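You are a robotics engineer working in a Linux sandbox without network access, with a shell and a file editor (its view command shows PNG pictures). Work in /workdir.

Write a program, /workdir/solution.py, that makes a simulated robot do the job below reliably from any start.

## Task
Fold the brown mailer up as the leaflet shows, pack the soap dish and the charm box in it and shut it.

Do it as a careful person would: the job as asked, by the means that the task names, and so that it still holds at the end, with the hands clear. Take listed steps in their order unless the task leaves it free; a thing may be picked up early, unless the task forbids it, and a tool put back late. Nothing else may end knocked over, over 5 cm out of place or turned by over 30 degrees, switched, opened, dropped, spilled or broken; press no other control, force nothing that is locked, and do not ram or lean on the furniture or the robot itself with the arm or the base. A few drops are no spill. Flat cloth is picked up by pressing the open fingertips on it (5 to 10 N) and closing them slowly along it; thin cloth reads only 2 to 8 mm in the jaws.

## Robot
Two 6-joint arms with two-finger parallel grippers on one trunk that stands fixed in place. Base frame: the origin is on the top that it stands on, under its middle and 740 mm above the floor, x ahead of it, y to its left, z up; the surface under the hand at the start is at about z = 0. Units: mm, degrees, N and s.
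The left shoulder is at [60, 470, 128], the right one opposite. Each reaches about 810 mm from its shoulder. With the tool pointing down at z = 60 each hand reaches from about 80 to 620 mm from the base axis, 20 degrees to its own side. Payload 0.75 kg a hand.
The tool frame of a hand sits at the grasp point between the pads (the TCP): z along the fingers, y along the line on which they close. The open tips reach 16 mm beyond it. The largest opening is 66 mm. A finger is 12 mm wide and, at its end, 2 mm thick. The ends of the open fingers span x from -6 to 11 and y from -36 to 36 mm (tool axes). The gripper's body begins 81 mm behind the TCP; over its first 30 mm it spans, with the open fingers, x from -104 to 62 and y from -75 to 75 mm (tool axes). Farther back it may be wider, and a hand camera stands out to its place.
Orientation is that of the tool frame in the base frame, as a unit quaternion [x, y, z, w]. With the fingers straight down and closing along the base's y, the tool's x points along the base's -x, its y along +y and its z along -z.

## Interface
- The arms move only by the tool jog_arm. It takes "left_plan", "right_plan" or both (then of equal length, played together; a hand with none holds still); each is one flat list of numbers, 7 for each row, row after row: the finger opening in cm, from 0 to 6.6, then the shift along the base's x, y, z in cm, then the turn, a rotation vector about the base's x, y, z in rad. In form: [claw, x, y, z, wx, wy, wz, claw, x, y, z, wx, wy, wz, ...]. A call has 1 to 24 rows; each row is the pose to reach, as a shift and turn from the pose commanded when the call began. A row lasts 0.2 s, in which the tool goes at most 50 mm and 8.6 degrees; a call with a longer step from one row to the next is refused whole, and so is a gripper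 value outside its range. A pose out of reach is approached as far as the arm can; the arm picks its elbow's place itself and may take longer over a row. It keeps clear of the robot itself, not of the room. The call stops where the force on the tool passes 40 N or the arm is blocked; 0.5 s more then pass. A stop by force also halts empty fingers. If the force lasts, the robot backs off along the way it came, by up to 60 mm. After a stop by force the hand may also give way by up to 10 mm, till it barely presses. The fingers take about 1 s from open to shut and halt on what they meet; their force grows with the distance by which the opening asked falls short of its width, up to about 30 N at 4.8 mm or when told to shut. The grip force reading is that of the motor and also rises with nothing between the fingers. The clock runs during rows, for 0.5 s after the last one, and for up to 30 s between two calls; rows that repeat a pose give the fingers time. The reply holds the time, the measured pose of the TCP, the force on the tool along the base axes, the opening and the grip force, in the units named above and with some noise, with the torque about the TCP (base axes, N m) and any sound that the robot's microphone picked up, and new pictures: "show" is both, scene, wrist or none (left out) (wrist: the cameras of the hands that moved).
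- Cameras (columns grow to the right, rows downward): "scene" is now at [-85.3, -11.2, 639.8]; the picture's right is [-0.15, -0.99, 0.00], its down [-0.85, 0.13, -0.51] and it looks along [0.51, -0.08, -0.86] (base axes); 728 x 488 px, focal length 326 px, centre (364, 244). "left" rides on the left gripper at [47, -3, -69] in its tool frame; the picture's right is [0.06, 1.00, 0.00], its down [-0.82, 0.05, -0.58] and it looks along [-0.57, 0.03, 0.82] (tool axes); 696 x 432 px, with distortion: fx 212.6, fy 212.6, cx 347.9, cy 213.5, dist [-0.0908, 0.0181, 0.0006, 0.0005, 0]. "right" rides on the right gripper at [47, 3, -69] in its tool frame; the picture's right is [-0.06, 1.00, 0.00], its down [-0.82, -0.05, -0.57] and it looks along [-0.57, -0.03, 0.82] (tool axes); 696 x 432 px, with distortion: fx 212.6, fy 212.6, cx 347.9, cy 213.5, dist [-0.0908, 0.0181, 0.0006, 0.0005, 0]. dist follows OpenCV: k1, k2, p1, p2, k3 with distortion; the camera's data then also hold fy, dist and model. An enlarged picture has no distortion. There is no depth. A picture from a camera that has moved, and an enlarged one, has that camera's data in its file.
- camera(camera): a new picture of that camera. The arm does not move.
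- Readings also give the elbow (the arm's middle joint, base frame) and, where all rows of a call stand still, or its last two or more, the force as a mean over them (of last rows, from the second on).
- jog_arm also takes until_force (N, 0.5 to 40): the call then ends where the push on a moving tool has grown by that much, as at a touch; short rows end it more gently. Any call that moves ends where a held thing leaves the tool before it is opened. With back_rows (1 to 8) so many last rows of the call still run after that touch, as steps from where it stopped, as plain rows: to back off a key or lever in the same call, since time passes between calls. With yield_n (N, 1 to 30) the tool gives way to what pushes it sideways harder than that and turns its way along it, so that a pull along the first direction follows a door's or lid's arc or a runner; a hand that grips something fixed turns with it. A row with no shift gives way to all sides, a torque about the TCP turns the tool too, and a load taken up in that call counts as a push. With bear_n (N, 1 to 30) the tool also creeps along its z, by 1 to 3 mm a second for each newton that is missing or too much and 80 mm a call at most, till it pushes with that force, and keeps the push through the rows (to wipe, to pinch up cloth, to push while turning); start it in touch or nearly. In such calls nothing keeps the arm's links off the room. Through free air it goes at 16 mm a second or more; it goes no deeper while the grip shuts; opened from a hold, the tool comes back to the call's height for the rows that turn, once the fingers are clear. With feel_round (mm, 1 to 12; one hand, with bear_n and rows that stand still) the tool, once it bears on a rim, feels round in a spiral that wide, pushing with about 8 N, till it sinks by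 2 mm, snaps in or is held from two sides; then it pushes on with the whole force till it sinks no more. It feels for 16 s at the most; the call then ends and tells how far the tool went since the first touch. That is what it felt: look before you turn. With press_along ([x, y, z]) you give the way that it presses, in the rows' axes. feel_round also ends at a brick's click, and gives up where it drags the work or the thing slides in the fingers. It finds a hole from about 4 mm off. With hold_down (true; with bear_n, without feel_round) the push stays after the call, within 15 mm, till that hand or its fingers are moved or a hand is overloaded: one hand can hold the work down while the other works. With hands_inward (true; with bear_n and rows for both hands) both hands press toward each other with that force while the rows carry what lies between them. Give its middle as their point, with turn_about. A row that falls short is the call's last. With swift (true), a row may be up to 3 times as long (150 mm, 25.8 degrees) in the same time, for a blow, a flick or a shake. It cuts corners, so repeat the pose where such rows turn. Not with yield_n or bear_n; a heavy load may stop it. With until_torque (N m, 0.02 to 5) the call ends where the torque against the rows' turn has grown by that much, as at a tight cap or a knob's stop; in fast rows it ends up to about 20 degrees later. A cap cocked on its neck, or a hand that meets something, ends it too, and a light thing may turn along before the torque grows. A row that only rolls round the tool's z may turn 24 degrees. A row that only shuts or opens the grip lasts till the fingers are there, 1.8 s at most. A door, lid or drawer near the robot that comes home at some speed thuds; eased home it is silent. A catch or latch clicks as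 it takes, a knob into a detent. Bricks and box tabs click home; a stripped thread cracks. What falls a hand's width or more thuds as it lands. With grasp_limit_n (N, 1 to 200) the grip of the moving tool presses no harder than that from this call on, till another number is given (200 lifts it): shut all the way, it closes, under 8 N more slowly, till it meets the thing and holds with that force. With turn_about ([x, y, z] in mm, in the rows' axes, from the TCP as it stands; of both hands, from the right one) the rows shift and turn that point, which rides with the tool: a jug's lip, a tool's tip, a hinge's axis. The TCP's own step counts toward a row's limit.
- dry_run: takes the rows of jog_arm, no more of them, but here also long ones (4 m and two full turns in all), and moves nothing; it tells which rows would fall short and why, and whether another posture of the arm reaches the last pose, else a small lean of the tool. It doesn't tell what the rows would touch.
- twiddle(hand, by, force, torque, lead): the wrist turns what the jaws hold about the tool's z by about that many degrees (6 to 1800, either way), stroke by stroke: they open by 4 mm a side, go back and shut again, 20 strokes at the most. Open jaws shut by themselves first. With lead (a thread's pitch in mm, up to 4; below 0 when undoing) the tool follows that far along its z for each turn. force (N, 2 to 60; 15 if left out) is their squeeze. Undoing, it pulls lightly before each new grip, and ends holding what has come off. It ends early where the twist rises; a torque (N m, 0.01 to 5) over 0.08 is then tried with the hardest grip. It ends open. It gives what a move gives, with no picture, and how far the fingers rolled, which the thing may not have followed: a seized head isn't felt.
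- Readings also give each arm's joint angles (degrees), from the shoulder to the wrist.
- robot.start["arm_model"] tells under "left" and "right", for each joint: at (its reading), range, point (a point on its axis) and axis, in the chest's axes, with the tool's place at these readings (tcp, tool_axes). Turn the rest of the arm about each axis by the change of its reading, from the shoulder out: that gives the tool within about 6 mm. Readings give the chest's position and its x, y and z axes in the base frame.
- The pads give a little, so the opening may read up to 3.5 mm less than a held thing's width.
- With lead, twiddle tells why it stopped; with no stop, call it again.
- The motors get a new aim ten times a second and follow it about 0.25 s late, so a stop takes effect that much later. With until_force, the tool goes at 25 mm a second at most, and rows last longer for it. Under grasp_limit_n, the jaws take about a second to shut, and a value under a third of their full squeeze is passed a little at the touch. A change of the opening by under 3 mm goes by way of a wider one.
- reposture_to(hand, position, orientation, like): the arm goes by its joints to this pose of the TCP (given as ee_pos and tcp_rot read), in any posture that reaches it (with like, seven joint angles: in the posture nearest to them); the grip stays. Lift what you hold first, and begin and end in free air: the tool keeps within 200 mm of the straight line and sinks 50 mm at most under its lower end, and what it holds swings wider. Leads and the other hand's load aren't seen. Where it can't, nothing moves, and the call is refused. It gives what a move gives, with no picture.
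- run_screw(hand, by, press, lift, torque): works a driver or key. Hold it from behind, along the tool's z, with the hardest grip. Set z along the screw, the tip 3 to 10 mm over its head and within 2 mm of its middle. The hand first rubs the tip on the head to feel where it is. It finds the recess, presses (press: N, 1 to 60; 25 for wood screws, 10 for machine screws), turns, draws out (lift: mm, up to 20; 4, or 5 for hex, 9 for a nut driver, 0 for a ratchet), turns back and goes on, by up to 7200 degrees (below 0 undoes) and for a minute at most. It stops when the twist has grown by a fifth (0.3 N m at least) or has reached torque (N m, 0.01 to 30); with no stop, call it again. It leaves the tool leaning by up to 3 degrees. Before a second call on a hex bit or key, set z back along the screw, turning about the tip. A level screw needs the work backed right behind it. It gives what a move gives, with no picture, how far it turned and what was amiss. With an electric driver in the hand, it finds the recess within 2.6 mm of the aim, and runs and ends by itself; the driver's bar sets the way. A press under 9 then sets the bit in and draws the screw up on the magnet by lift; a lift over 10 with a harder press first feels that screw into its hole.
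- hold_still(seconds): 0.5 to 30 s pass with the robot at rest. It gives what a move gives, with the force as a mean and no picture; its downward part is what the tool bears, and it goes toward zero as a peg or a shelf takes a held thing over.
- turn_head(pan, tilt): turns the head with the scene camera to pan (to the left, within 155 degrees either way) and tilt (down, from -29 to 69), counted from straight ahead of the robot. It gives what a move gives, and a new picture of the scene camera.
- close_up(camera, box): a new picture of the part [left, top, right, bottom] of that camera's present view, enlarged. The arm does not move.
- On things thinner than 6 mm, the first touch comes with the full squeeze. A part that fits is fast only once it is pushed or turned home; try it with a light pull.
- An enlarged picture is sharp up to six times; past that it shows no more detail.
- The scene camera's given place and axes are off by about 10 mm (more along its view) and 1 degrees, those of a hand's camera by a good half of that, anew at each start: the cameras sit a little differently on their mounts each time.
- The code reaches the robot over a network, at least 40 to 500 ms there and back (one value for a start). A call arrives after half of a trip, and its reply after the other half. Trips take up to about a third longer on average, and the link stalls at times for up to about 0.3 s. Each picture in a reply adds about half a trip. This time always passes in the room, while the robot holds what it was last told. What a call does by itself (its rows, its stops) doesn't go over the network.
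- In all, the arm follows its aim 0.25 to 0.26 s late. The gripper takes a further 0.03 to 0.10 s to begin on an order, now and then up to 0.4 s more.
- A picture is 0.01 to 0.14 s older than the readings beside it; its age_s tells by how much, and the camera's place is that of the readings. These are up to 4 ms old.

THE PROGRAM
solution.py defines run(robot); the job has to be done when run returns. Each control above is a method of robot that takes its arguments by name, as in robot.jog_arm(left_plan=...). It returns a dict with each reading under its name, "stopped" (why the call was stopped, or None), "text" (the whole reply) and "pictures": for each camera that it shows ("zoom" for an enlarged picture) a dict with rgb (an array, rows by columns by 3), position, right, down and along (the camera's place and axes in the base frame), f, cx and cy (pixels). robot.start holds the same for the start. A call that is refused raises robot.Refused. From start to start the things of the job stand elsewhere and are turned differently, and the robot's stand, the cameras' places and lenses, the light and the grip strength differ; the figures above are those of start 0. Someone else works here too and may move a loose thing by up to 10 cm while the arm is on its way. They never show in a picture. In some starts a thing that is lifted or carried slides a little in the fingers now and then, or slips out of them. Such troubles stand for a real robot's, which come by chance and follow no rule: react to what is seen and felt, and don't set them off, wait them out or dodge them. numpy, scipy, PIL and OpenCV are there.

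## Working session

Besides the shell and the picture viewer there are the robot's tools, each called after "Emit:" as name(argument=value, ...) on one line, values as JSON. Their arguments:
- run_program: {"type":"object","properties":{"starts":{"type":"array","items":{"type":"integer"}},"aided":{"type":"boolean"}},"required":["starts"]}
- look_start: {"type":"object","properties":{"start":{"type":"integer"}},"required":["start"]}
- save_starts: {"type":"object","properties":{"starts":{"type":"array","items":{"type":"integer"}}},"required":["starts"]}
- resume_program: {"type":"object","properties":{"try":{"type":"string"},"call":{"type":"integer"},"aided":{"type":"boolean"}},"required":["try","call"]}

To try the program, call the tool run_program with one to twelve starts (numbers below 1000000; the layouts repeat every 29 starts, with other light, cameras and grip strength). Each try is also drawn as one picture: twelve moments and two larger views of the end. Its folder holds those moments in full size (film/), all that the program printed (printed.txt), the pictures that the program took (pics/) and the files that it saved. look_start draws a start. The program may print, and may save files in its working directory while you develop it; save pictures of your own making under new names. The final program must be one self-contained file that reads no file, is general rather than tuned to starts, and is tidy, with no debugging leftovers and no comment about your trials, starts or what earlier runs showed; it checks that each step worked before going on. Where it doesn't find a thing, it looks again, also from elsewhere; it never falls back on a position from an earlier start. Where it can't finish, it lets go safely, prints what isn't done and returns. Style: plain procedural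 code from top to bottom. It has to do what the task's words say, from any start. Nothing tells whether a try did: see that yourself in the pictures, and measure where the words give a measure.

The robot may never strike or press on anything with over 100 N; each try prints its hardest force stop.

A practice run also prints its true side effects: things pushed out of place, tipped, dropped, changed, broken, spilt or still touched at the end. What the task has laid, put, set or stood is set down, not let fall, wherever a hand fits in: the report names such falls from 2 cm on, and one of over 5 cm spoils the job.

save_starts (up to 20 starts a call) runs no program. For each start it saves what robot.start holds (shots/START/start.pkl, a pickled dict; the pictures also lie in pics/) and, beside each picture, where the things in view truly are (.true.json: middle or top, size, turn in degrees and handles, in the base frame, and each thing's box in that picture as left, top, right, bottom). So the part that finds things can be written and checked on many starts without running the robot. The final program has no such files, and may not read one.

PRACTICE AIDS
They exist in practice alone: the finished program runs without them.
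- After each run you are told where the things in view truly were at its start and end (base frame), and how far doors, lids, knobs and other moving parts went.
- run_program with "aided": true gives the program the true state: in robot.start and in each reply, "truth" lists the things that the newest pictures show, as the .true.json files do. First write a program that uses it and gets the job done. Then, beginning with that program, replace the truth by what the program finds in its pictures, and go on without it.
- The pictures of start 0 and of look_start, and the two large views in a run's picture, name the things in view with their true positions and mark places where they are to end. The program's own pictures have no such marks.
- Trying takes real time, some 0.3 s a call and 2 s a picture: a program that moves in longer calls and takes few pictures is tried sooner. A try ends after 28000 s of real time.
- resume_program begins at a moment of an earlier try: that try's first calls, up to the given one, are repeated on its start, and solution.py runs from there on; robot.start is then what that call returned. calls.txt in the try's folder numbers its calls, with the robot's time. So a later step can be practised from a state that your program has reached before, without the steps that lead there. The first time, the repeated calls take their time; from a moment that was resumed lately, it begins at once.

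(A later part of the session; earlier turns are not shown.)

Emit:
resume_program(try="036_start16", call=46, aided=true)

```text
start 16: the program ran to its end; ended at 162 s after 47 calls; force stops 1, the hardest at 46 N; side effects: mailer on the floor; picture: runs/045_start16/film.png
truly, at the start (base frame, mm): brown mailer middle [215.0, -18.0, 2.0], turned 88.0 degrees; soap dish middle [146.0, 312.0, 9.0], turned -58.0 degrees; brown mailer inside top [211.0, -18.0, 3.0], turned 88.0 degrees; charm box middle [223.0, -353.0, 9.0], turned 34.0 degrees; brown mailer right front ear middle [303.0, 89.0, 2.0], turned to -0.0 degrees (shut 90.0, open 0.0); brown mailer right outer wall middle [219.0, 100.0, 2.0], turned to -0.0 degrees (shut 90.0, open 0.0); brown mailer right wall top middle [219.0, 132.0, 2.0], turned to 0.0 degrees (shut 90.0, open 0.0); brown mailer right inner wall middle [220.0, 165.0, 2.0], turned to 0.0 degrees (shut 90.0, open 0.0); brown mailer front wall middle [301.0, -21.0, 2.0], turned to 0.0 degrees (shut 90.0, open 0.0); brown mailer left front ear middle [296.0, -131.0, 2.0], turned to -0.0 degrees (shut 90.0, open 0.0); brown mailer right back ear middle [134.0, 94.0, 2.0], turned to 0.0 degrees (shut 90.0, open 0.0); brown mailer left wall top middle [211.0, -169.0, 2.0], turned to 0.0 degrees (shut 90.0, open 0.0); brown mailer left outer wall middle [212.0, -136.0, 2.0], turned to -0.0 degrees (shut 90.0, open 0.0); brown mailer left inner wall middle [210.0, -201.0, 2.0], turned to 0.0 degrees (shut 90.0, open 0.0); brown mailer back wall middle [129.0, -16.0, 2.0], turned to -0.0 degrees (shut 90.0, open 0.0); brown mailer left back ear middle [127.0, -126.0, 2.0], turned to 0.0 degrees (shut 90.0, open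 0.0)
truly, at the end (base frame, mm): brown mailer middle [269.0, 247.0, -735.0], turned 102.0 degrees; soap dish middle [146.0, 312.0, 9.0], turned -58.0 degrees; charm box middle [223.0, -353.0, 9.0], turned 34.0 degrees
truly, parts that move: brown mailer right front ear turns from 90 (shut) to 0 (open) degrees: -0 at the start, -0 to -0 on the way, 0 at the end; brown mailer right outer wall turns from 90 (shut) to 0 (open) degrees: -0 at the start, -1.3 to -0 on the way, -1.3 at the end; brown mailer right wall top turns from 90 (shut) to 0 (open) degrees: 0 at the start, 0 to 0.4 on the way, 0.3 at the end; brown mailer right inner wall turns from 90 (shut) to 0 (open) degrees: 0 at the start, 0 to 0 on the way, -0 at the end; brown mailer front wall turns from 90 (shut) to 0 (open) degrees: 0 at the start, 0 to 3.7 on the way, 1.2 at the end; brown mailer left front ear turns from 90 (shut) to 0 (open) degrees: -0 at the start, -15.5 to 0.1 on the way, -4.7 at the end; brown mailer right back ear turns from 90 (shut) to 0 (open) degrees: 0 at the start, 0 to 3.7 on the way, 1.1 at the end; brown mailer left wall top turns from 90 (shut) to 0 (open) degrees: 0 at the start, 0 to 11.2 on the way, 1.1 at the end
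0)]
   held True -0.8370411108074833
  grip l[ 93.8 180.3  19.1] F[-1.7 -1.4  2.6] r[ 25.1 151.6   4.1] F[ 1.9 -0.6 17.3] rlwg=52 [(325, 2, 2, 90.0, 0)]
MARK 66 gripped t 99.0
  15 l[ 92.7 177.2  51.6] F[-5.   1.3 -2.5] r[120.    7.6   4. ] F[-0.4  2.6 20.4] bw=2 lbe=8 low=9 l=2 rlwg=41 tf=-4 [(326, 2, 16, 90.0, 9)]
  35 l[ 92.1 155.1  88.1] F[-2.4  3.4 -2.4] r[119.    6.7   3.9] F[-3.1  0.9 18.4] bw=14 lbe=8 low=10 l=14 rlwg=37 [(330, 2, 17, 88.0, 10)]
  60 l[ 95.7 110.9 113.6] F[ 2.1  4.5 -0.7] r[119.    4.1   4.1] F[-3.3 -1.7 17.9] bw=10 lbe=13 low=15 l=47 rlwg=24 [(343, 0, 24, 83.0, 15)]
  85 l[ 98.4  61.1 121.8] F[2.9 5.1 0.6] r[120.4   1.8   3.8] F[-2.  -1.8 17.3] bw=9 lbe=15 low=16 l=76 rlwg=9 [(359, -5, 27, 76.0, 17)]
  110 l[100.3  12.  111.4] F[ 2.   4.6 -0.2] r[120.9   0.9   3.9] F[-1.7 -2.1 16.5] lbe=13 low=15 l=106 rlwg=-3 [(371, -9, 24, 70.0, 15)]
   WARN left ['limit'] [-33.  29.  85. -48.  84. 173.] at [103.3 -18.3  94.1]
   WARN left ['limit', 'jump'] [ -33.   30.   84.  -48.   84. -176.] at [103.3 -19.4  93.3]
   | stopped in row 16 (right hand): the force on the tool passed its limit at 46 N (the readings are from after the stop); the commanded pose is now the measured one
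  132 l[133.2 -55.2 100.8] F[-0.1 -2.6  1.2] r[126.3  -3.4  13.4] F[4.5 1.6 7. ] bw=6 lbe=8 lfe=-6 llwg=18 low=25 l=-36 rlwg=27 tf=14 [(422, -66, 50, 36.0, 28)]
  dwelt l[133.5 -55.4 100.9] F[-0.7 -1.2  0.6] r[125.8  -3.1  14.3] F[2.3 1.9 4.5] bw=6 lbe=8 lfe=-6 llwg=17 low=25 l=-36 rlwg=27 tf=14 [(422, -65, 50, 36.0, 28)]
   WARN left ['limit'] [-32.  20.  94. -45.  74. 168.] at [119.4 -23.3 106.9]
   WARN left ['limit', 'jump'] [ -34.   19.   95.  -44.   72. -176.] at [116.2 -15.9 108.2]
   WARN left ['limit'] [ -34.   18.   95.  -44.   72. -171.] at [115.1 -13.5 108.7]
   | left hand out of reach, approached as far as the arm can: row 15 (row 15: joint 6 at its end (1 is at the shoulder); short by 2.0 mm and 4.0 degrees)
  back l[110.  -32.6 148.3] F[ 2.6 -4.  27.5] r[114.5   4.4  24.9] F[-0.9  4.6 10.9] fw=4 lbe=8 lfe=-16 liw=8 low=28 lwt=11 l=-112 rlwg=26 tf=82 [(377, -40, 100, 44.0, 50)]
   WARN left ['limit'] [-31.  16.  93. -49.  72. 171.] at [110.  -32.6 148.3]
  free l[161.7  72.8 119. ] F[-1.2 -1.3  0.6] r[124.4  -4.1  15.3] F[-0.5 -0.7  2.3] bw=3 lbe=8 lfe=-5 llwg=35 low=6 l=-45 rlwg=18 tf=46 [(358, 0, 13, 70.0, 16)]
  done l[203.5  21.2  93.5] F[ 1.4  1.7 -0.8] r[211.3  -7.2 116.1] F[-0.3  0.  -2. ]  [(269, 247, -735, 102.0, 179)]
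MARK 93 back wall t 160.4
```

```bash
cd /workdir; ls; wc -l *.py; cat a_motion.py
```

```text
a_motion.py
b_vision.py
c_find.py
d_fold.py
dev.py
e.py
fake.py
fit1.py
fit2.py
fit3.py
last.sh
lib.py
lib0.py
m.py
mk.py
pics
rect0.py
runs
shots
solution.py
start0
t1.py
t2.py
t3.py
t4.py
t5.py
t6.py
t7.py
t8.py
t9.py
v
   237 a_motion.py
   129 b_vision.py
   194 c_find.py
   126 d_fold.py
    41 dev.py
     5 e.py
    27 fake.py
    21 fit1.py
    22 fit2.py
    24 fit3.py
    22 lib.py
   125 lib0.py
    14 m.py
     5 mk.py
    21 rect0.py
   745 solution.py
    21 t1.py
    18 t2.py
    36 t3.py
    14 t4.py
     6 t5.py
    11 t6.py
    14 t7.py
    19 t8.py
    11 t9.py
  1908 total
import numpy as np
import cv2
from scipy.ndimage import map_coordinates
from scipy.spatial import cKDTree
from scipy.spatial.transform import Rotation

HANDS = ('left', 'right')
SHOULDER = {'left': np.array([60., 470., 128.]), 'right': np.array([60., -470., 128.])}
STIFFNESS = np.array([43., 265., 227., 78., 37., 10.4])    # of the joints, N m/rad
SAG = np.array([0., .43, .45, 0., .1, 0.])                 # of the joints under their own weight, degrees
STICK = np.array([.28, .48, .48, .12, .15, .33])           # how far friction keeps them behind, degrees
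DOWN = np.diag([-1., 1., -1.])
TIP = np.array([2.5, 0., 16.])                             # from the TCP to the middle of the fingertips
SPREAD = np.array([0., .515, 0.])                          # from there to a fingertip, for each mm of opening
S = {}                                                     # all that the program knows


class Trouble(Exception):
    """A step could not be done."""


# ---------------------------------------------------------------- arm model

def turn(x=0., y=0., z=0.):
    """Rotation matrix of a rotation vector in degrees."""
    return Rotation.from_rotvec(np.radians([x, y, z])).as_matrix()


def wrap(angle):
    return (angle + 180.) % 360. - 180.


def inverse(hand, p, R):
    """Joint angles that put the TCP at p, R."""
    w = p - 199.8 * R[:, 2] - SHOULDER[hand]
    r, d, upper = np.hypot(w[0], w[1]), np.linalg.norm(w), np.hypot(59.55, 300.)
    crank = np.arctan2(59.55, 300.)
    elbow = np.arccos(np.clip((d * d - upper ** 2 - 9e4) / (600. * upper), -1, 1)) + crank
    lift = np.arctan2(r, w[2]) - np.arccos(np.clip((upper ** 2 + d * d - 9e4) / (2 * upper * d), -1, 1)) - crank
    q = np.degrees([np.arctan2(w[1], w[0]), lift, elbow])
    Q = (turn(z=q[0]) @ turn(y=q[1] + q[2])).T @ R
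    wrist = [np.arctan2(Q[1, 2], Q[0, 2]), np.arccos(np.clip(Q[2, 2], -1, 1)), np.arctan2(Q[2, 1], -Q[2, 0])]
    return np.r_[q, np.degrees(wrist)]


def forward(hand, q):
    """Place and axes of the TCP, and the Jacobian there (m, rad)."""
    waist = turn(z=q[0])
    upper = waist @ turn(y=q[1])
    fore = upper @ turn(y=q[2])
    rolled = fore @ turn(z=q[3])
    R = rolled @ turn(y=q[4]) @ turn(z=q[5])
    shoulder = SHOULDER[hand]
    elbow = shoulder + upper @ [59.55, 0., 300.]
    wrist = elbow + 300. * fore[:, 2]
    p = wrist + 199.8 * R[:, 2]
    axes = np.array([waist[:, 2], waist[:, 1], waist[:, 1], fore[:, 2], rolled[:, 1], R[:, 2]])
    points = np.array([shoulder, shoulder, elbow, wrist, wrist, wrist])
    return p, R, np.vstack([np.cross(axes, p - points).T / 1000., axes.T])


def joints(hand):
    """Joint angles as the motors read them."""
    r = S['last']
    return inverse(hand, np.array(r[hand + '_ee_pos']), Rotation.from_quat(r[hand + '_tcp_rot']).as_matrix())


def true_pose(hand, q, errors):
    """Where the tool truly is. errors: of the six joints, of the shoulder's place, and of the camera's seat."""
    p, R, _ = forward(hand, q + errors[:6])
    return p + errors[6:9], R


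def reading(hand):
    return true_pose(hand, joints(hand), S[hand]['errors'])


def axes_of(aim):
    """Tool axes of an aim: rolled about the vertical, then swung away from it."""
    return turn(*aim['swing']) @ turn(z=aim['roll']) @ DOWN


def lever(aim):
    """From the TCP to the fingertip that the aim is about."""
    return axes_of(aim) @ (TIP + SPREAD * aim['finger'] * aim['grip'])


def swing_and_roll(R, guess):
    """The swing and the roll, nearest to a guess, that give these tool axes."""
    axis = np.cross([0., 0., -1.], R[:, 2])
    swing = np.degrees(axis / max(np.linalg.norm(axis), 1e-9) * np.arccos(np.clip(-R[2, 2], -1, 1)))
    flat = turn(*-swing) @ R @ DOWN
    return swing, guess + wrap(np.degrees(np.arctan2(flat[1, 0], flat[0, 0])) - guess)


def adopt(hand):
    """Take the measured pose as the aim."""
    (p, R), q, arm = reading(hand), joints(hand), S[hand]
    swing, roll = swing_and_roll(R, q[0] - q[5] - q[3] * np.cos(np.radians(q[4])))
    grip = arm['aim']['grip'] if 'aim' in arm else min(66., S['last'][hand + '_width'])
    arm.update(aim=dict(at=p + R @ TIP, swing=swing, roll=roll, grip=grip, finger=0, push=np.zeros(3)), q=q)


def resync(hand):
    """After a stop, the robot holds the measured pose."""
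    adopt(hand)
    S[hand].update(way=np.zeros(6), sent=forward(hand, joints(hand) - S[hand]['sag'])[:2])


def joints_for(hand, aim):
    errors = S[hand]['errors']
    return inverse(hand, aim['at'] - lever(aim) - errors[6:9], axes_of(aim)) - errors[:6]


def command(hand, aim):
    """The pose to command so that the soft, sticky joints come to the aim and push as asked."""
    arm, q = S[hand], joints_for(hand, aim)
    arm['way'] = np.clip(arm['way'] + wrap(q - arm['q']) / .15, -1, 1)
    arm['q'] = q
    torque = forward(hand, q)[2].T @ np.r_[aim['push'], np.cross(lever(aim) / 1000., aim['push'])]
    return forward(hand, q - arm['sag'] + STICK * arm['way'] + np.degrees(torque / STIFFNESS))[:2]


def send(rows):
    """Play rows of (place, axes, opening) for both hands. False if a call was stopped."""
    for first in range(0, len(rows['left']), 24):
        plans = {}
        for hand in HANDS:
            p0, R0 = S[hand]['sent']
            plans[hand + '_plan'] = [float(v) for p, R, grip in rows[hand][first:first + 24] for v in
                                     (grip / 10, *(p - p0) / 10, *Rotation.from_matrix(R @ R0.T).as_rotvec())]
        S['last'] = S['robot'].jog_arm(**plans)
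        if S['last']['stopped'] or 'short' in S['last']['text']:
            extra(S['last'])
            for hand in HANDS:
                resync(hand)
            return False
        for hand in HANDS:
            S[hand]['sent'] = rows[hand][first:first + 24][-1][:2]
    return True


def move(paths, step=30., wait=0):
    """Move along lists of aims, one list a hand, played side by side. step is in mm a row."""
    rows = {hand: [] for hand in HANDS}
    for k in range(max(len(path) for path in paths.values())):
        legs, count = {}, 1
        for hand in HANDS:
            old = dict(S[hand]['aim'])
            new = {**old, **(paths[hand][k] if k < len(paths.get(hand, ())) else {})}
            shift = lever({**old, 'finger': new['finger']}) - lever(old)
            old.update(at=old['at'] + shift, finger=new['finger'])
            if k >= len(paths.get(hand, ())) or 'at' not in paths[hand][k]:
                new['at'] = old['at']
            angle = np.linalg.norm(new['swing'] - old['swing']) + abs(new['roll'] - old['roll'])
            count = max(count, np.linalg.norm(new['at'] - old['at']) / step, angle / 6.,
                        np.linalg.norm(new['push'] - old['push']) / 3., abs(new['grip'] - old['grip']) / 12.)
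            legs[hand] = old, new
        count = int(np.ceil(count))
        for hand, (old, new) in legs.items():
            for i in range(1, count + 1):
                aim = {key: old[key] + (new[key] - old[key]) * i / count for key in new}
                rows[hand].append((*command(hand, aim), aim['grip']))
            S[hand]['aim'] = new
    for hand in HANDS:
        rows[hand] += rows[hand][-1:] * wait
    return send(rows)


def settle(*hands, within=1.2):
    """Bring hands that are in free air closer to their aims, by learning how their joints sag here."""
    for _ in range(2):
        off = [hand for hand in hands if np.linalg.norm(miss(hand)) > within]
        for hand in off:
            arm = S[hand]
            error = np.clip(wrap(joints(hand) - arm['q']), -1.5, 1.5)
            arm['sag'] = arm['sag'] + error
            arm['way'] = np.where(abs(error) > .08, -np.sign(error), arm['way'])
        if off:
            move({hand: [{}] for hand in off}, wait=1)


def miss(hand):
    """From the aim to where the aimed fingertip is."""
    (p, R), now = reading(hand), S[hand]['aim']
    return p + R @ (TIP + SPREAD * now['finger'] * now['grip']) - now['at']


# ---------------------------------------------------------------- aims in the mailer's frame

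def side(hand):
    """+1 for the hand on the mailer's +x side, -1 for the other."""
    return 1 if (turn(z=S['yaw'])[1, 0] > 0) == (hand == 'left') else -1


def side_axes(hand):
    """Columns: outward to this hand's side, toward the lid, up."""
    return turn(z=S['yaw']) * [side(hand), 1, 1]


def aim(hand, at=None, lean=None, mount=None, grip=None, finger=None, push=None, axes=None):
    """An aim in the hand's side axes, from the middle of the mailer's floor.

    lean: degrees that the hand leans outward and toward the lid. mount: the way that the tool's -x points,
    0 inward, 90 to the lid, -90 to the front. finger: +1 or -1 to aim with the finger that lies toward the lid
    or the front at mount 0 (inward or outward at mount -90), 0 for the middle. push: the force to exert.
    """
    M, out = side_axes(hand), {}
    handed = side(hand)
    if at is not None:
        out['at'] = S['centre'] + M @ at
    if lean is not None:
        out['swing'] = np.cross([0., 0., 1.], M @ [lean[0], lean[1], 0.])
    natural = -90. if hand == 'left' else 90.
    if axes is not None:
        z, x = -M @ axes[0], -M @ axes[1]
        out['swing'], out['roll'] = swing_and_roll(np.c_[x, np.cross(z, x), z], natural)
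    if mount is not None:
        out['roll'] = natural + wrap(S['yaw'] + 90. + 90. * handed - natural) - handed * mount
    if grip is not None:
        out['grip'] = float(grip)
    if finger is not None:
        out['finger'] = -handed * finger
    if push is not None:
        out['push'] = M @ push
    return out


def fingertip(hand):
    """Where the readings put the aimed fingertip, in the hand's side axes."""
    p, R = reading(hand)
    offset = TIP + SPREAD * S[hand]['aim']['finger'] * S['last'][hand + '_width']
    return side_axes(hand).T @ (p + R @ offset - S['centre'])


def force(hand):
    return side_axes(hand).T @ S['last'][hand + '_wrist_force']
```

```bash
cd /workdir; cat d_fold.py; cat dev.py; cat e.py; cat mk.py; cat fake.py
```

```text
# ---------------------------------------------------------------- folding

def other(hand):
    return HANDS[1 - HANDS.index(hand)]


def polar(angle):
    return np.array([np.cos(np.radians(angle)), np.sin(np.radians(angle))])


def go(hand, *aims, step=30., wait=0):
    """Move one hand through aims, each given as the keywords of aim."""
    return move({hand: [aim(hand, **one) for one in aims]}, step, wait)


def away():
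    """+1 if the lid lies away from the robot, -1 if toward it."""
    return 1 if wrap(S['yaw']) < 0 else -1


def dwell(seconds):
    """Give a crease time to set."""
    S['last'] = S['robot'].hold_still(seconds=seconds)


def hold(hand, u, y, lean, mount=0, push=10., over=70.):
    """Press the shut fingers on the card, to keep the mailer in its place."""
    go(hand, dict(at=(u, y, over), lean=lean, mount=mount, grip=0, finger=0), dict(at=(u, y, 14)), step=40)
    go(hand, dict(at=(u, y, 5)), dict(push=(0, 0, -push)), step=5)


def unhold(hand, to=70.):
    u, y, _ = fingertip(hand)
    go(hand, dict(push=(0, 0, 0)), dict(at=(u, y, to)))


def pry(hand, hinge, out, radius, angle=42., press=5.):
    """Bend a flat flap up a little: press a finger's pad on its edge and carry the edge along its arc."""
    out, up = np.array([*out, 0.]), np.array([0., 0., 1.])
    root, radius = np.array([*hinge, 1.5]), radius + .5
    before = root + (radius + 7) * out
    for _ in range(3):
        go(hand, dict(at=before + 10 * up), step=40)
        settle(hand)
        go(hand, dict(at=before, push=-4 * up), dict(at=root + radius * out, push=-3 * up),
           dict(push=-press * out - 2 * up), step=4)
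        st('edge')
        radius = np.clip((fingertip(hand) - root) @ out, radius - 3, radius + 3)
        arc = []
        for a in np.linspace(0, angle, 5)[1:]:
            c, s = polar(a)
            along, across = c * out + s * up, c * up - s * out
            arc.append(dict(at=root + radius * along, push=.5 * across - press * along))
        go(hand, *arc, step=3)
        st('arc')
        held = (fingertip(hand) - root) @ along > radius - 2.5
        print('   held', held, (fingertip(hand) - root) @ along - radius)
        go(hand, dict(at=root + (radius + 10) * along, push=(0, 0, 0)), dict(at=before + 30 * up))
        if held:
            return
    raise Trouble('a flap could not be lifted from the table')


def slide(goal):
    """Drag the blank to a pose, with a fingertip of each hand pressed on it."""
    for _ in range(4):
        start = pose_now()
        change = np.r_[goal[:2] - start[:2], wrap(goal[2] - start[2])]
        if np.hypot(*change[:2]) < 7 and abs(change[2]) < 3:
            return
        move({hand: [aim(hand, (115, 0, 60), (20, 0), 0, 0, 0), aim(hand, (115, 0, 13))] for hand in HANDS}, step=40)
        move({hand: [aim(hand, (115, 0, 4.5), push=(0, 0, -5))] for hand in HANDS}, step=5)
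        st('down')
        paths = {hand: [] for hand in HANDS}
        for part in (.25, .5, .75, 1.):
            set_frame(start + part * change)
            for hand in HANDS:
                one = aim(hand, (115, 0, 4.5), (20, 0), 0)
                one['push'] = np.r_[1.5 * change[:2] / max(np.hypot(*change[:2]), 10), -5.]
                paths[hand].append(one)
        move(paths, step=12)
        st('slid')
        move({hand: [aim(hand, push=(0, 0, 0)), aim(hand, (125, 0, 30)), aim(hand, (190, 40, 110))] for hand in HANDS})
        track_flat(within=60)


def wing_aim(wall, wing, pivot, along=66., out=24.):
    """The aim of a hand that holds the wing, with the lid in line with the back wall."""
    r, n = np.r_[0., polar(wall + 2)], np.r_[0., polar(wall + 92)]
    w = polar(wing) @ [(1., 0., 0.), n]
    c, s = polar(pivot)
    up_hand = c * w + s * r
    at = np.r_[76.4, (56.5, 2.) + 59 * polar(wall)] + along * r + (out + 6) * w - 6 * up_hand
    return dict(at=at, axes=(up_hand, away() * (c * r - s * w)))


def raise_back_wall(hand):
    """Take the lid by a wing and swing it, with the back wall, so far over that the wall stays up."""
    helper = other(hand)
    go(hand, dict(at=(140, 181, 70), lean=(8, 10 * away()), mount=90 * away(), grip=40, finger=away()))
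    hold(helper, 25, 150, (25, -10))
    pry(hand, (76.4, 181), (1, 0), 50.6, angle=38)
    go(hand, dict(at=(140, 181, 10), axes=wing_aim(0, 52, 12 * away())['axes'], grip=30))
    settle(hand)
    go(hand, dict(at=(134, 181, 2), push=(0, 0, -2)))
    edge = [np.array([76.4, 2.]) + 50.6 * polar(w) - under * polar(52)
            for w, under in ((12, 10), (22, 12), (34, 16), (43, 21), (50, 26))]
    go(hand, *[dict(at=(u, 181, z), push=(-1, 0, 0)) for u, z in edge], step=5)
    go(hand, dict(grip=0, push=(0, 0, 0)), wait=3)
    st('grip')
    if S['last'][hand + '_width'] < 1:
        raise Trouble('the lid could not be taken by its wing')
    unhold(helper)
    hold(helper, 120, -8 * away(), (45, 15 * away()), 90 * away(), 12)
    mark('gripped')
    for wall, wing, pivot in ((15, 50, 8), (35, 45, 25), (60, 36, 42), (85, 22, 52), (110, 8, 58), (132, 0, 60)):
        go(hand, dict(**wing_aim(wall, wing, pivot), push=(40 + 1.2 * wall) / 125 * np.r_[0, polar(wall + 90)]), step=12)
        st(wall)
    dwell(8)
    st('dwelt')
    go(hand, dict(**wing_aim(110, 0, 60), push=(0, 0, 0)), wing_aim(85, 8, 55), step=12)
    st('back')
    go(hand, dict(grip=30, finger=0), wait=2)
    go(hand, wing_aim(85, 8, 55, along=100, out=80))
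    st('free')
    unhold(helper)
import pickle
np.set_printoptions(precision=1,suppress=True,linewidth=200)
class Wrap:
    def __init__(s,robot,n): s.r=robot;s.start=robot.start;s.Refused=robot.Refused;s.n=n;s.states={}
    def __getattr__(s,k):
        def f(**kw):
            s.n+=1
            return getattr(s.r,k)(**kw)
        return f
def mark(tag=''):
    w=S['robot'];w.states[w.n]=pickle.dumps({a:({x:y for x,y in b.items() if x!='pictures'} if a=='last' else b) for a,b in S.items() if a!='robot'})
    pickle.dump(w.states,open('states.pkl','wb'));print('MARK',w.n,tag,'t',S['last']['time'])
def begin(robot):
    w=Wrap(robot,RESUME[0] if RESUME else 0)
    if RESUME: S.update(pickle.loads(RESUME[1]));S['robot']=w
    else: prepare(w)
    return w
def extra(r):
    print('   |',' | '.join(l for l in r['text'].split('\n') if not l.startswith(('left_','right_','time','chest','head','truth','left j','right j','stops so')))[:400])
def A(r=None):
    r=r or S['robot'].camera(camera='scene');o={t['name'][13:]:t['now'] for t in r.get('truth',[]) if 'now' in t}
    m=[(*map(int,t['centre']),t['yaw'],t['tilt']) for t in r.get('truth',[]) if t['name']=='brown mailer']
    return ' '.join(''.join(w[0] for w in k.split())+('g' if 'wing' in k else '')+'=%.0f'%v for k,v in sorted(o.items()) if abs(v)>1.5)+' '+str(m)
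def st(tag='',look=True):
    print(' ',tag,*[f"{h[0]}{fingertip(h)} F{force(h)}" for h in HANDS],A() if look else '')
def err(h): return side_axes(h).T@miss(h)
def show_q(h,**k): print('   q',h,joints_for(h,{**S[h]['aim'],**aim(h,**k)}))
def zoom(P=(0,0,30),w=200):
    c=S['robot'].camera(camera='scene')['pictures']['scene'];u,v=project(c,view_of(c),S['centre']+turn(z=S['yaw'])@P)[0]
    return S['robot'].close_up(camera='scene',box=[int(u-w/2),int(v-w*.4),int(u+w/2),int(v+w*.4)])
_command=command
WARN={}
def command(hand,aim):
    q0=S[hand]['q'];r=_command(hand,aim);q=S[hand]['q'];w=[]
    if q[4]<11: w.append('singular')
    if not(-102<q[1]<68 and 6<q[2]<174 and abs(q[3])<165 and q[4]<123 and abs(q[5])<168): w.append('limit')
    if abs(q-q0).max()>25: w.append('jump')
    if w:
        key=(hand,tuple(w),tuple(np.round(aim['at']/40)))
        if key not in WARN: WARN[key]=1;print('   WARN',hand,w,q.round(0),'at',side_axes(hand).T@(aim['at']-S['centre']))
    return r
def run(robot):
    robot=begin(robot)
    raise_back_wall('left')
    move({h:[aim(h,(200,0,130),(20,0),0,0,0)] for h in HANDS})
    st('done');zoom((0,30,60),300);mark('back wall')
import sys,pickle,glob
res=None
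if len(sys.argv)>1:
    d=glob.glob(f'runs/{int(sys.argv[1]):03d}_*')[0];n=int(sys.argv[2]);res=(n,pickle.load(open(d+'/states.pkl','rb'))[n])
open('solution.py','w').write(f'RESUME={res!r}\n'+''.join(open(f).read()+'\n\n' for f in sorted(glob.glob('[a-d]_*.py'))+['dev.py','e.py']))
# offline joint-limit check: python3 fake.py [x y yaw]
import sys,pickle,io,contextlib
src=open('solution.py').read();exec(compile(src,'solution.py','exec'))
class Fake:
    Refused=Exception
    def __init__(s): s.start=pickle.load(open('shots/16/start.pkl','rb'));s.t=0
    def jog_arm(s,**k):
        r=dict(S['last']);r['stopped']=None;r['text']='';r['time']=r['time']+len(k['left_plan'])/35+.8
        for h in HANDS:
            row=np.array(k[h+'_plan'][-7:]);p0,R0=S[h]['sent'];p=p0+row[1:4]*10;R=Rotation.from_rotvec(row[4:]).as_matrix()@R0
            q=inverse(h,p,R)+S[h]['sag']-STICK*S[h]['way'];p,R,_=forward(h,q)
            r[h+'_ee_pos']=p;r[h+'_tcp_rot']=Rotation.from_matrix(R).as_quat();r[h+'_width']=max(2,row[0]*10)
        return r
def st(*a,**k):pass
def zoom(*a,**k):pass
def mark(*a,**k):print('mark',a,round(S['last']['time']))
def A(*a):return ''
def settle(*a,**k):pass
def track(*a,**k):pass
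def dwell(*a):pass
def fingertip(h):return side_axes(h).T@(S[h]['aim']['at']-S['centre'])
def track_flat(*a,**k):pass
if len(sys.argv)>1:
    _b=begin
    def begin(r):
        w=_b(r);set_frame([float(v) for v in sys.argv[1:]]);[S[h]['aim'].update(aim(h,(190,0,110),(20,0),0)) for h in HANDS];return w
run(Fake());print('time',S['last']['time'])
```

```bash
cd /workdir; cat b_vision.py; cat c_find.py
```

```text
# ---------------------------------------------------------------- pictures

CARD = 3.
EAR = [(85., 60.), (133., 60.), (137.6, 64.5), (137.6, 98.3), (112.5, 111.8), (87., 113.6)]
SIDE = [(85., 58.2), (148.3, 58.2), (149.3, 53.8), (211.5, 50.4), (211.5, 40.5), (214.6, 38.5), (214.6, 20.8),
        (211.5, 18.8)]
LID = [(85., 116.), (78., 116.), (78., 118.7), (86., 119.8), (93.5, 123.5), (102., 130.3), (110., 139.), (119., 151.5),
       (127., 164.8), (127., 201.), (78., 218.), (78., 224.5), (72.5, 227.), (72.5, 257.5), (70., 267.5),
       (62.5, 275.), (52.5, 277.5), (0., 277.5)]
HALF = ([(0., -105.), (6., -106.5), (9.5, -110.), (11., -116.), (85., -116.)] + [(x, -y) for x, y in EAR[::-1] + SIDE]
        + SIDE[::-1] + EAR + LID)
SLOT = np.array([(79.5, 17.9), (84.3, 17.9), (84.3, 41.5), (79.5, 41.5)])


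def outline_lines():
    """Points along the flat blank's edges, and the outward normal at each."""
    shapes = [np.array(HALF + [(-x, y) for x, y in HALF[-2:0:-1]])]
    shapes += [(SLOT * [a, b])[::-a * b] for a in (1, -1) for b in (1, -1)]
    points, normals = [], []
    for shape in shapes:
        for a, b in zip(shape, np.roll(shape, -1, 0)):
            count = int(np.linalg.norm(b - a) * 2) + 1
            points += list(np.linspace(a, b, 2 * count + 1)[1::2])
            normals += [np.array([b[1] - a[1], a[0] - b[0]]) / np.linalg.norm(b - a)] * count
    return cKDTree(points), np.array(normals)


OUTLINE, NORMALS = outline_lines()
NEAREST = OUTLINE.query(np.mgrid[-400:400, -400:400].transpose(1, 2, 0))[1]


def off_outline(points):
    """Signed distance of points in the mailer's frame from the flat blank's outline; negative inside."""
    cell = np.clip(np.rint(points).astype(int) + 400, 0, 799)
    k = NEAREST[cell[..., 0], cell[..., 1]]
    gap = points - OUTLINE.data[k]
    across, whole = np.sum(gap * NORMALS[k], -1), np.linalg.norm(gap, axis=-1)
    return np.where(whole > abs(across) + 1.5, np.sign(across) * whole, across)


def view_of(picture):
    """Place and axes (right, down, along) that a picture's camera is said to have."""
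    axes = np.array([picture['right'], picture['down'], picture['along']], float).T
    return np.array(picture['position'], float), Rotation.from_matrix(axes).as_matrix()


def lens(picture):
    K = np.array([[picture['f'], 0, picture['cx']], [0, picture.get('fy', picture['f']), picture['cy']], [0, 0, 1.]])
    return K, np.array(picture.get('dist', np.zeros(5)), float)


def rays(picture, pixels):
    """Directions, in the camera's axes, in which pixels look."""
    flat = cv2.undistortPoints(np.array(pixels, float).reshape(-1, 1, 2), *lens(picture)).reshape(-1, 2)
    return np.c_[flat, np.ones(len(flat))]


def project(picture, view, points):
    local = (np.reshape(points, (-1, 3)) - view[0]) @ view[1]
    local[:, 2] = np.maximum(local[:, 2], 1.)
    return cv2.projectPoints(local, np.zeros(3), np.zeros(3), *lens(picture))[0].reshape(-1, 2)


def on_level(view, directions, z):
    """Where rays meet the level plane at height z."""
    d = directions @ view[1].T
    return view[0] + d * ((z - view[0][2]) / np.minimum(d[:, 2], -.02))[:, None]


def grey_gains(rgb):
    """Gains that turn the table, the coolest of the large light areas, into a middle grey."""
    light = cv2.blur(rgb, (5, 5)).reshape(-1, 3).astype(float)
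    light = light[light.min(1) > .65 * np.percentile(light.min(1), 90)]
    order = np.argsort(light[:, 0] / light[:, 2])
    return np.float32(165 / np.median(light[order[len(order) // 10:len(order) * 2 // 5]], 0))


def card_mask(rgb):
    """Pixels of the colour of brown card."""
    r, g, b = np.moveaxis(cv2.GaussianBlur(rgb.astype(np.float32), (0, 0), .8), 2, 0)
    return (r - b > .19 * r) & (r > 70) & (g - b > .35 * (r - b)) & (g - b < .85 * (r - b))


def card_edges(rgb):
    """Points on the edges of brown card, to a part of a pixel, but none along the robot's dark parts."""
    warm = cv2.GaussianBlur(rgb[..., 0].astype(np.float32) - rgb[..., 2], (0, 0), .9)
    gx, gy = cv2.Scharr(warm, cv2.CV_32F, 1, 0) / 32, cv2.Scharr(warm, cv2.CV_32F, 0, 1) / 32
    size = np.hypot(gx, gy)
    dark = cv2.morphologyEx(np.uint8(rgb.max(2) < 80), cv2.MORPH_OPEN, np.ones((7, 7)))
    v, u = np.nonzero((size > 5) & (cv2.dilate(dark, np.ones((9, 9))) == 0))
    at, inward = np.c_[u, v], np.c_[gx[v, u], gy[v, u]] / size[v, u, None]

    def sample(image, k):
        return map_coordinates(image, (at + k * inward).T[::-1], order=1)
    before, peak, after = sample(size, -1), size[v, u], sample(size, 1)
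    card = np.float32(card_mask(rgb))
    keep = (peak >= before) & (peak > after) & (sample(card, 2.5) > .9) & (sample(card, -2.5) < .6)
    shift = (after - before) / np.maximum(4 * peak - 2 * before - 2 * after, 1e-6)
    return (at + shift[:, None] * inward)[keep]


def to_mailer(points, pose):
    """Base-frame points in the frame of a mailer that lies at pose (x, y, yaw)."""
    return (points - [pose[0], pose[1], 0.]) @ turn(z=pose[2])


def nudged(view, change):
    """A camera's view shifted (mm) and turned (degrees) along its own axes."""
    return view[0] + view[1] @ change[:3], view[1] @ turn(*change[3:6])


def outline_misses(directions, view, pose):
    """How far the edge points are seen from the blank's outline, as angles in thousandths."""
    points = on_level(view, directions, CARD)
    reach = np.linalg.norm(points - view[0], axis=1)
    return 1000 * off_outline(to_mailer(points, pose)[:, :2]) / reach * np.sqrt(np.minimum(view[0][2] / reach * 1.5, 1))


def robust_fit(misses, start, spread, scales):
    """Least squares that ignores misses far over the scale, with a prior of this spread about zero."""
    x = np.array(start, float)
    for scale in scales:
        for _ in range(4):
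            r = misses(x)
            J = np.array([misses(x + 1e-7 * s * e) - r for s, e in zip(spread, np.eye(len(x)))]).T / 1e-7
            w = 1 / (1 + (r / scale) ** 2) ** 2 / scale ** 2 / 4
            H = (J.T * w) @ J + np.eye(len(x))
            x -= spread * np.linalg.solve(H, (J.T * w) @ r + x / spread)
    return x
# ---------------------------------------------------------------- finding the blank, and the arms' errors

def picture_of(camera):
    """A new picture, with the camera's colour cast taken out."""
    picture = S['robot'].camera(camera=camera)['pictures'][camera]
    gains = S.setdefault(camera + ' gains', grey_gains(picture['rgb']))
    return {**picture, 'rgb': picture['rgb'] * gains}


def from_above(picture, view, image, z, middle, cells, cell):
    """An image of the picture's size, laid on the level z: rows run along y and columns along x."""
    x, y = np.meshgrid(*[m + (np.arange(cells) - cells // 2) * cell for m in middle])
    points = np.c_[x.ravel(), y.ravel(), np.full(x.size, z)]
    pixels = np.float32(project(picture, view, points))
    local = (points - view[0]) @ view[1]
    pixels[np.hypot(local[:, 0], local[:, 1]) > 2 * local[:, 2]] = -9
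    return cv2.remap(image, pixels.reshape(cells, cells, 2), None, cv2.INTER_LINEAR)


def rough_pose(picture, view, middle, reach, yaws):
    """The pose, within reach of middle, at which the blank best covers the brown of a picture."""
    half, cell = 75, 4.
    cells = 2 * (half + int(reach / cell)) + 1
    brown = np.float32(card_mask(picture['rgb']))
    seen = from_above(picture, view, brown - (picture['rgb'].min(2) > 90) * (1 - brown), CARD, middle, cells, cell)
    grid = np.dstack(np.meshgrid(*[(np.arange(2 * half + 1) - half) * cell] * 2))
    best = (-np.inf,)
    for yaw in yaws:
        off = off_outline(grid @ turn(z=yaw)[:2, :2])
        match = cv2.matchTemplate(seen, np.float32((off < 0) * 2. - (off < 30)), cv2.TM_CCORR)
        row, column = np.unravel_index(match.argmax(), match.shape)
        best = max(best, (match.max(), *(middle + (np.array([column, row]) - len(match) // 2) * cell), yaw))
    return np.array(best[1:])


def edge_rays(picture, view, pose, within):
    """Rays to those edges of card that lie near the blank's outline."""
    directions = rays(picture, card_edges(picture['rgb']))
    near = abs(off_outline(to_mailer(on_level(view, directions, CARD), pose)[:, :2])) < within
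    return directions[near][::max(1, near.sum() // 300)]


def blank_in(picture):
    """The flat blank's pose and the scene camera's error, or None."""
    view = view_of(picture)
    rough = rough_pose(picture, view, np.array([170., 0.]), 260, range(-180, 180, 3))
    directions = edge_rays(picture, view, rough, 20)
    if len(directions) < 150:
        return None

    def misses(x):
        return outline_misses(directions, nudged(view, x), rough + x[6:])
    x = robust_fit(misses, np.zeros(9), np.array([8, 8, 14, 1, 1, 1, 30, 30, 10.]), (20, 10, 5, 3, 2))
    return (rough + x[6:], x[:6]) if np.mean(abs(misses(x)) < 4) > .6 else None


def seat_of(hand):
    """Where the hand's camera is said to sit, in the tool's frame."""
    start = S['robot'].start
    p, R = np.array(start[hand + '_ee_pos']), Rotation.from_quat(start[hand + '_tcp_rot']).as_matrix()
    place, axes = view_of(start['pictures'][hand])
    return R.T @ (place - p), R.T @ axes


def joints_in(hand, picture):
    """Joint angles at which a hand's picture was taken."""
    (place, axes), seat = view_of(picture), S[hand]['seat']
    return inverse(hand, place - axes @ seat[1].T @ seat[0], axes @ seat[1].T)


def hand_view(hand, q, errors):
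    (p, R), seat = true_pose(hand, q, errors), nudged(S[hand]['seat'], errors[9:])
    return p + R @ seat[0], R @ seat[1]


def look(camera):
    """A new picture, and where its camera truly is."""
    picture = picture_of(camera)
    if camera == 'scene':
        return picture, nudged(view_of(picture), S['scene error'])
    return picture, hand_view(camera, joints_in(camera, picture), S[camera]['errors'])


def tip_marks(pictures):
    """For both open fingers, the column of the tip's innermost corner and the row of its topmost one."""
    bright = cv2.resize(np.max([p['rgb'].max(2) for p in pictures], 0)[140:230], None, fx=4, fy=4)
    dark = cv2.morphologyEx(np.uint8(bright < .58 * np.median(bright[:, 1240:1540])), cv2.MORPH_OPEN, np.ones((3, 3)))
    marks = []
    for first, inner in ((920, np.max), (1400, np.min)):
        rows, columns = np.nonzero(dark[:, first:first + 460])
        marks += [(inner(columns) + first - 1.5) / 4, (rows.min() - 1.5) / 4 + 140] if len(rows) else [np.nan] * 2
    return np.array(marks)


def arm_errors(hand, pictures, pose):
    """Fit an arm's errors to its camera's pictures of the flat blank and of its own fingertips."""
    spread = np.array([2., 2, 2, 2, 2, 3, 20, 20, 2, 4, 4, 4, .7, .7, .7])
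    corners = np.array([TIP + [x, y, 0.] for y in (-34., 34.) for x in (-4.9, 4.9)])
    marks, views, errors = tip_marks(pictures), [], np.zeros(15)

    def misses(x):
        tips = project(pictures[0], nudged(S[hand]['seat'], x[9:]), corners)[range(4), [0, 1, 0, 1]] - marks
        tips = np.nan_to_num([(tips[0] + tips[2]) / 2, tips[1], tips[3]])
        return np.concatenate([np.repeat(tips, 50)]
                              + [outline_misses(d, hand_view(hand, q, x), pose) for q, d in views])
    for picture in pictures:
        q = joints_in(hand, picture)
        views.append((q, edge_rays(picture, hand_view(hand, q, errors), pose, 15 if views else 60)))
        errors = robust_fit(misses, errors, spread, (20, 8) if views[1:] else (120, 60, 30, 15, 8))
    errors = robust_fit(misses, errors, spread, (5, 3))
    return errors, np.mean(abs(misses(errors)) < 6)


def set_frame(pose):
    S['centre'], S['yaw'] = np.array([pose[0], pose[1], 0.]), pose[2]


def pose_now():
    return np.array([*S['centre'][:2], S['yaw']])


def find_blank():
    """Find the flat blank with the scene camera, turning the head if need be."""
    for pan, tilt in ((0, 66), (-20, 66), (20, 66), (0, 52)):
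        S['robot'].turn_head(pan=pan, tilt=tilt)
        picture = picture_of('scene')
        found = blank_in(picture)
        if found:
            return picture, found[0]
    raise Trouble('the flat mailer was not found')


def survey():
    """Find the blank, and learn from pictures of it how far the arms and cameras are off."""
    set_frame((210., 0., 90.))
    move({hand: [aim(hand, (220, 0, 200), (0, 0), 0, 66, 0)] for hand in HANDS}, step=40)
    for _ in range(3):
        scene, pose = find_blank()
        set_frame((210., np.clip(pose[1], -70, 70), 90.))
        pictures = {hand: [] for hand in HANDS}
        for at, lean, mount in (((200, 0, 190), (0, 0), 0), ((150, 60, 90), (25, 0), -70), ((130, 80, 65), (20, 25), 0),
                                ((150, 0, 110), (10, 0), 0), ((130, -70, 80), (10, -10), 70),
                                ((115, 0, 60), (40, 0), 0)):
            move({hand: [aim(hand, at, lean, mount)] for hand in HANDS}, step=40, wait=2)
            for hand in HANDS:
                pictures[hand].append(picture_of(hand))
        fits = {hand: arm_errors(hand, pictures[hand], pose) for hand in HANDS}
        print(pose, fits)
        if min(share for _, share in fits.values()) > .75:
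            break
        move({hand: [aim(hand, (220, 0, 200), (0, 0), 0)] for hand in HANDS}, step=40)
    else:
        raise Trouble('the hand cameras could not be matched to the mailer')
    shift = np.r_[np.mean([errors[6:8] for errors, _ in fits.values()], 0), 0.]
    for hand in HANDS:
        S[hand]['errors'] = fits[hand][0] - np.r_[np.zeros(6), shift, np.zeros(6)]
        adopt(hand)
    view, error = view_of(scene), blank_in(scene)[1]
    S['scene error'] = error - np.r_[shift @ view[1], 0., 0., 0.]
    set_frame(pose - shift)


def prepare(robot):
    S.update(robot=robot, last=robot.start)
    for hand in HANDS:
        S[hand] = dict(errors=np.zeros(15), seat=seat_of(hand), sag=SAG)
        resync(hand)
        S[hand]['sent'] = reading(hand)[0] + [0., 0., 7.4], DOWN


def table_edge():
    """How far ahead the table reaches."""
    picture, view = look('scene')
    level = from_above(picture, view, picture['rgb'].max(2), 0., (350., 0.), 151, 3.)
    dark = np.nonzero(np.percentile(level, 70, axis=0) < 110)[0]
    return 350. + 3 * (dark[0] - 75) if len(dark) else np.inf


def track_flat(keep=lambda x, y: np.ones(len(x), bool), within=12.):
    """Bring the mailer's pose up to date from the edges of those of its parts that still lie flat."""
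    picture, view = look('scene')
    pose = pose_now()
    if within > 20:
        pose = rough_pose(picture, view, pose[:2], within, pose[2] + np.arange(-30, 31, 2))
    directions = rays(picture, card_edges(picture['rgb']))
    x, y, _ = points = to_mailer(on_level(view, directions, CARD), pose).T
    directions = directions[keep(x, y) & (abs(off_outline(points[:2].T)) < 12)]
    change = robust_fit(lambda c: outline_misses(directions, view, pose + c), np.zeros(3), np.array([15, 15, 6.]),
                        (12, 6, 3, 1.5))
    good = np.sum(abs(outline_misses(directions, view, pose + change)) < 2)
    print('   track', pose + change, pose + change - pose_now(), good, len(directions))
    if good > 40:
        set_frame(pose + change)
    return good > 40
```

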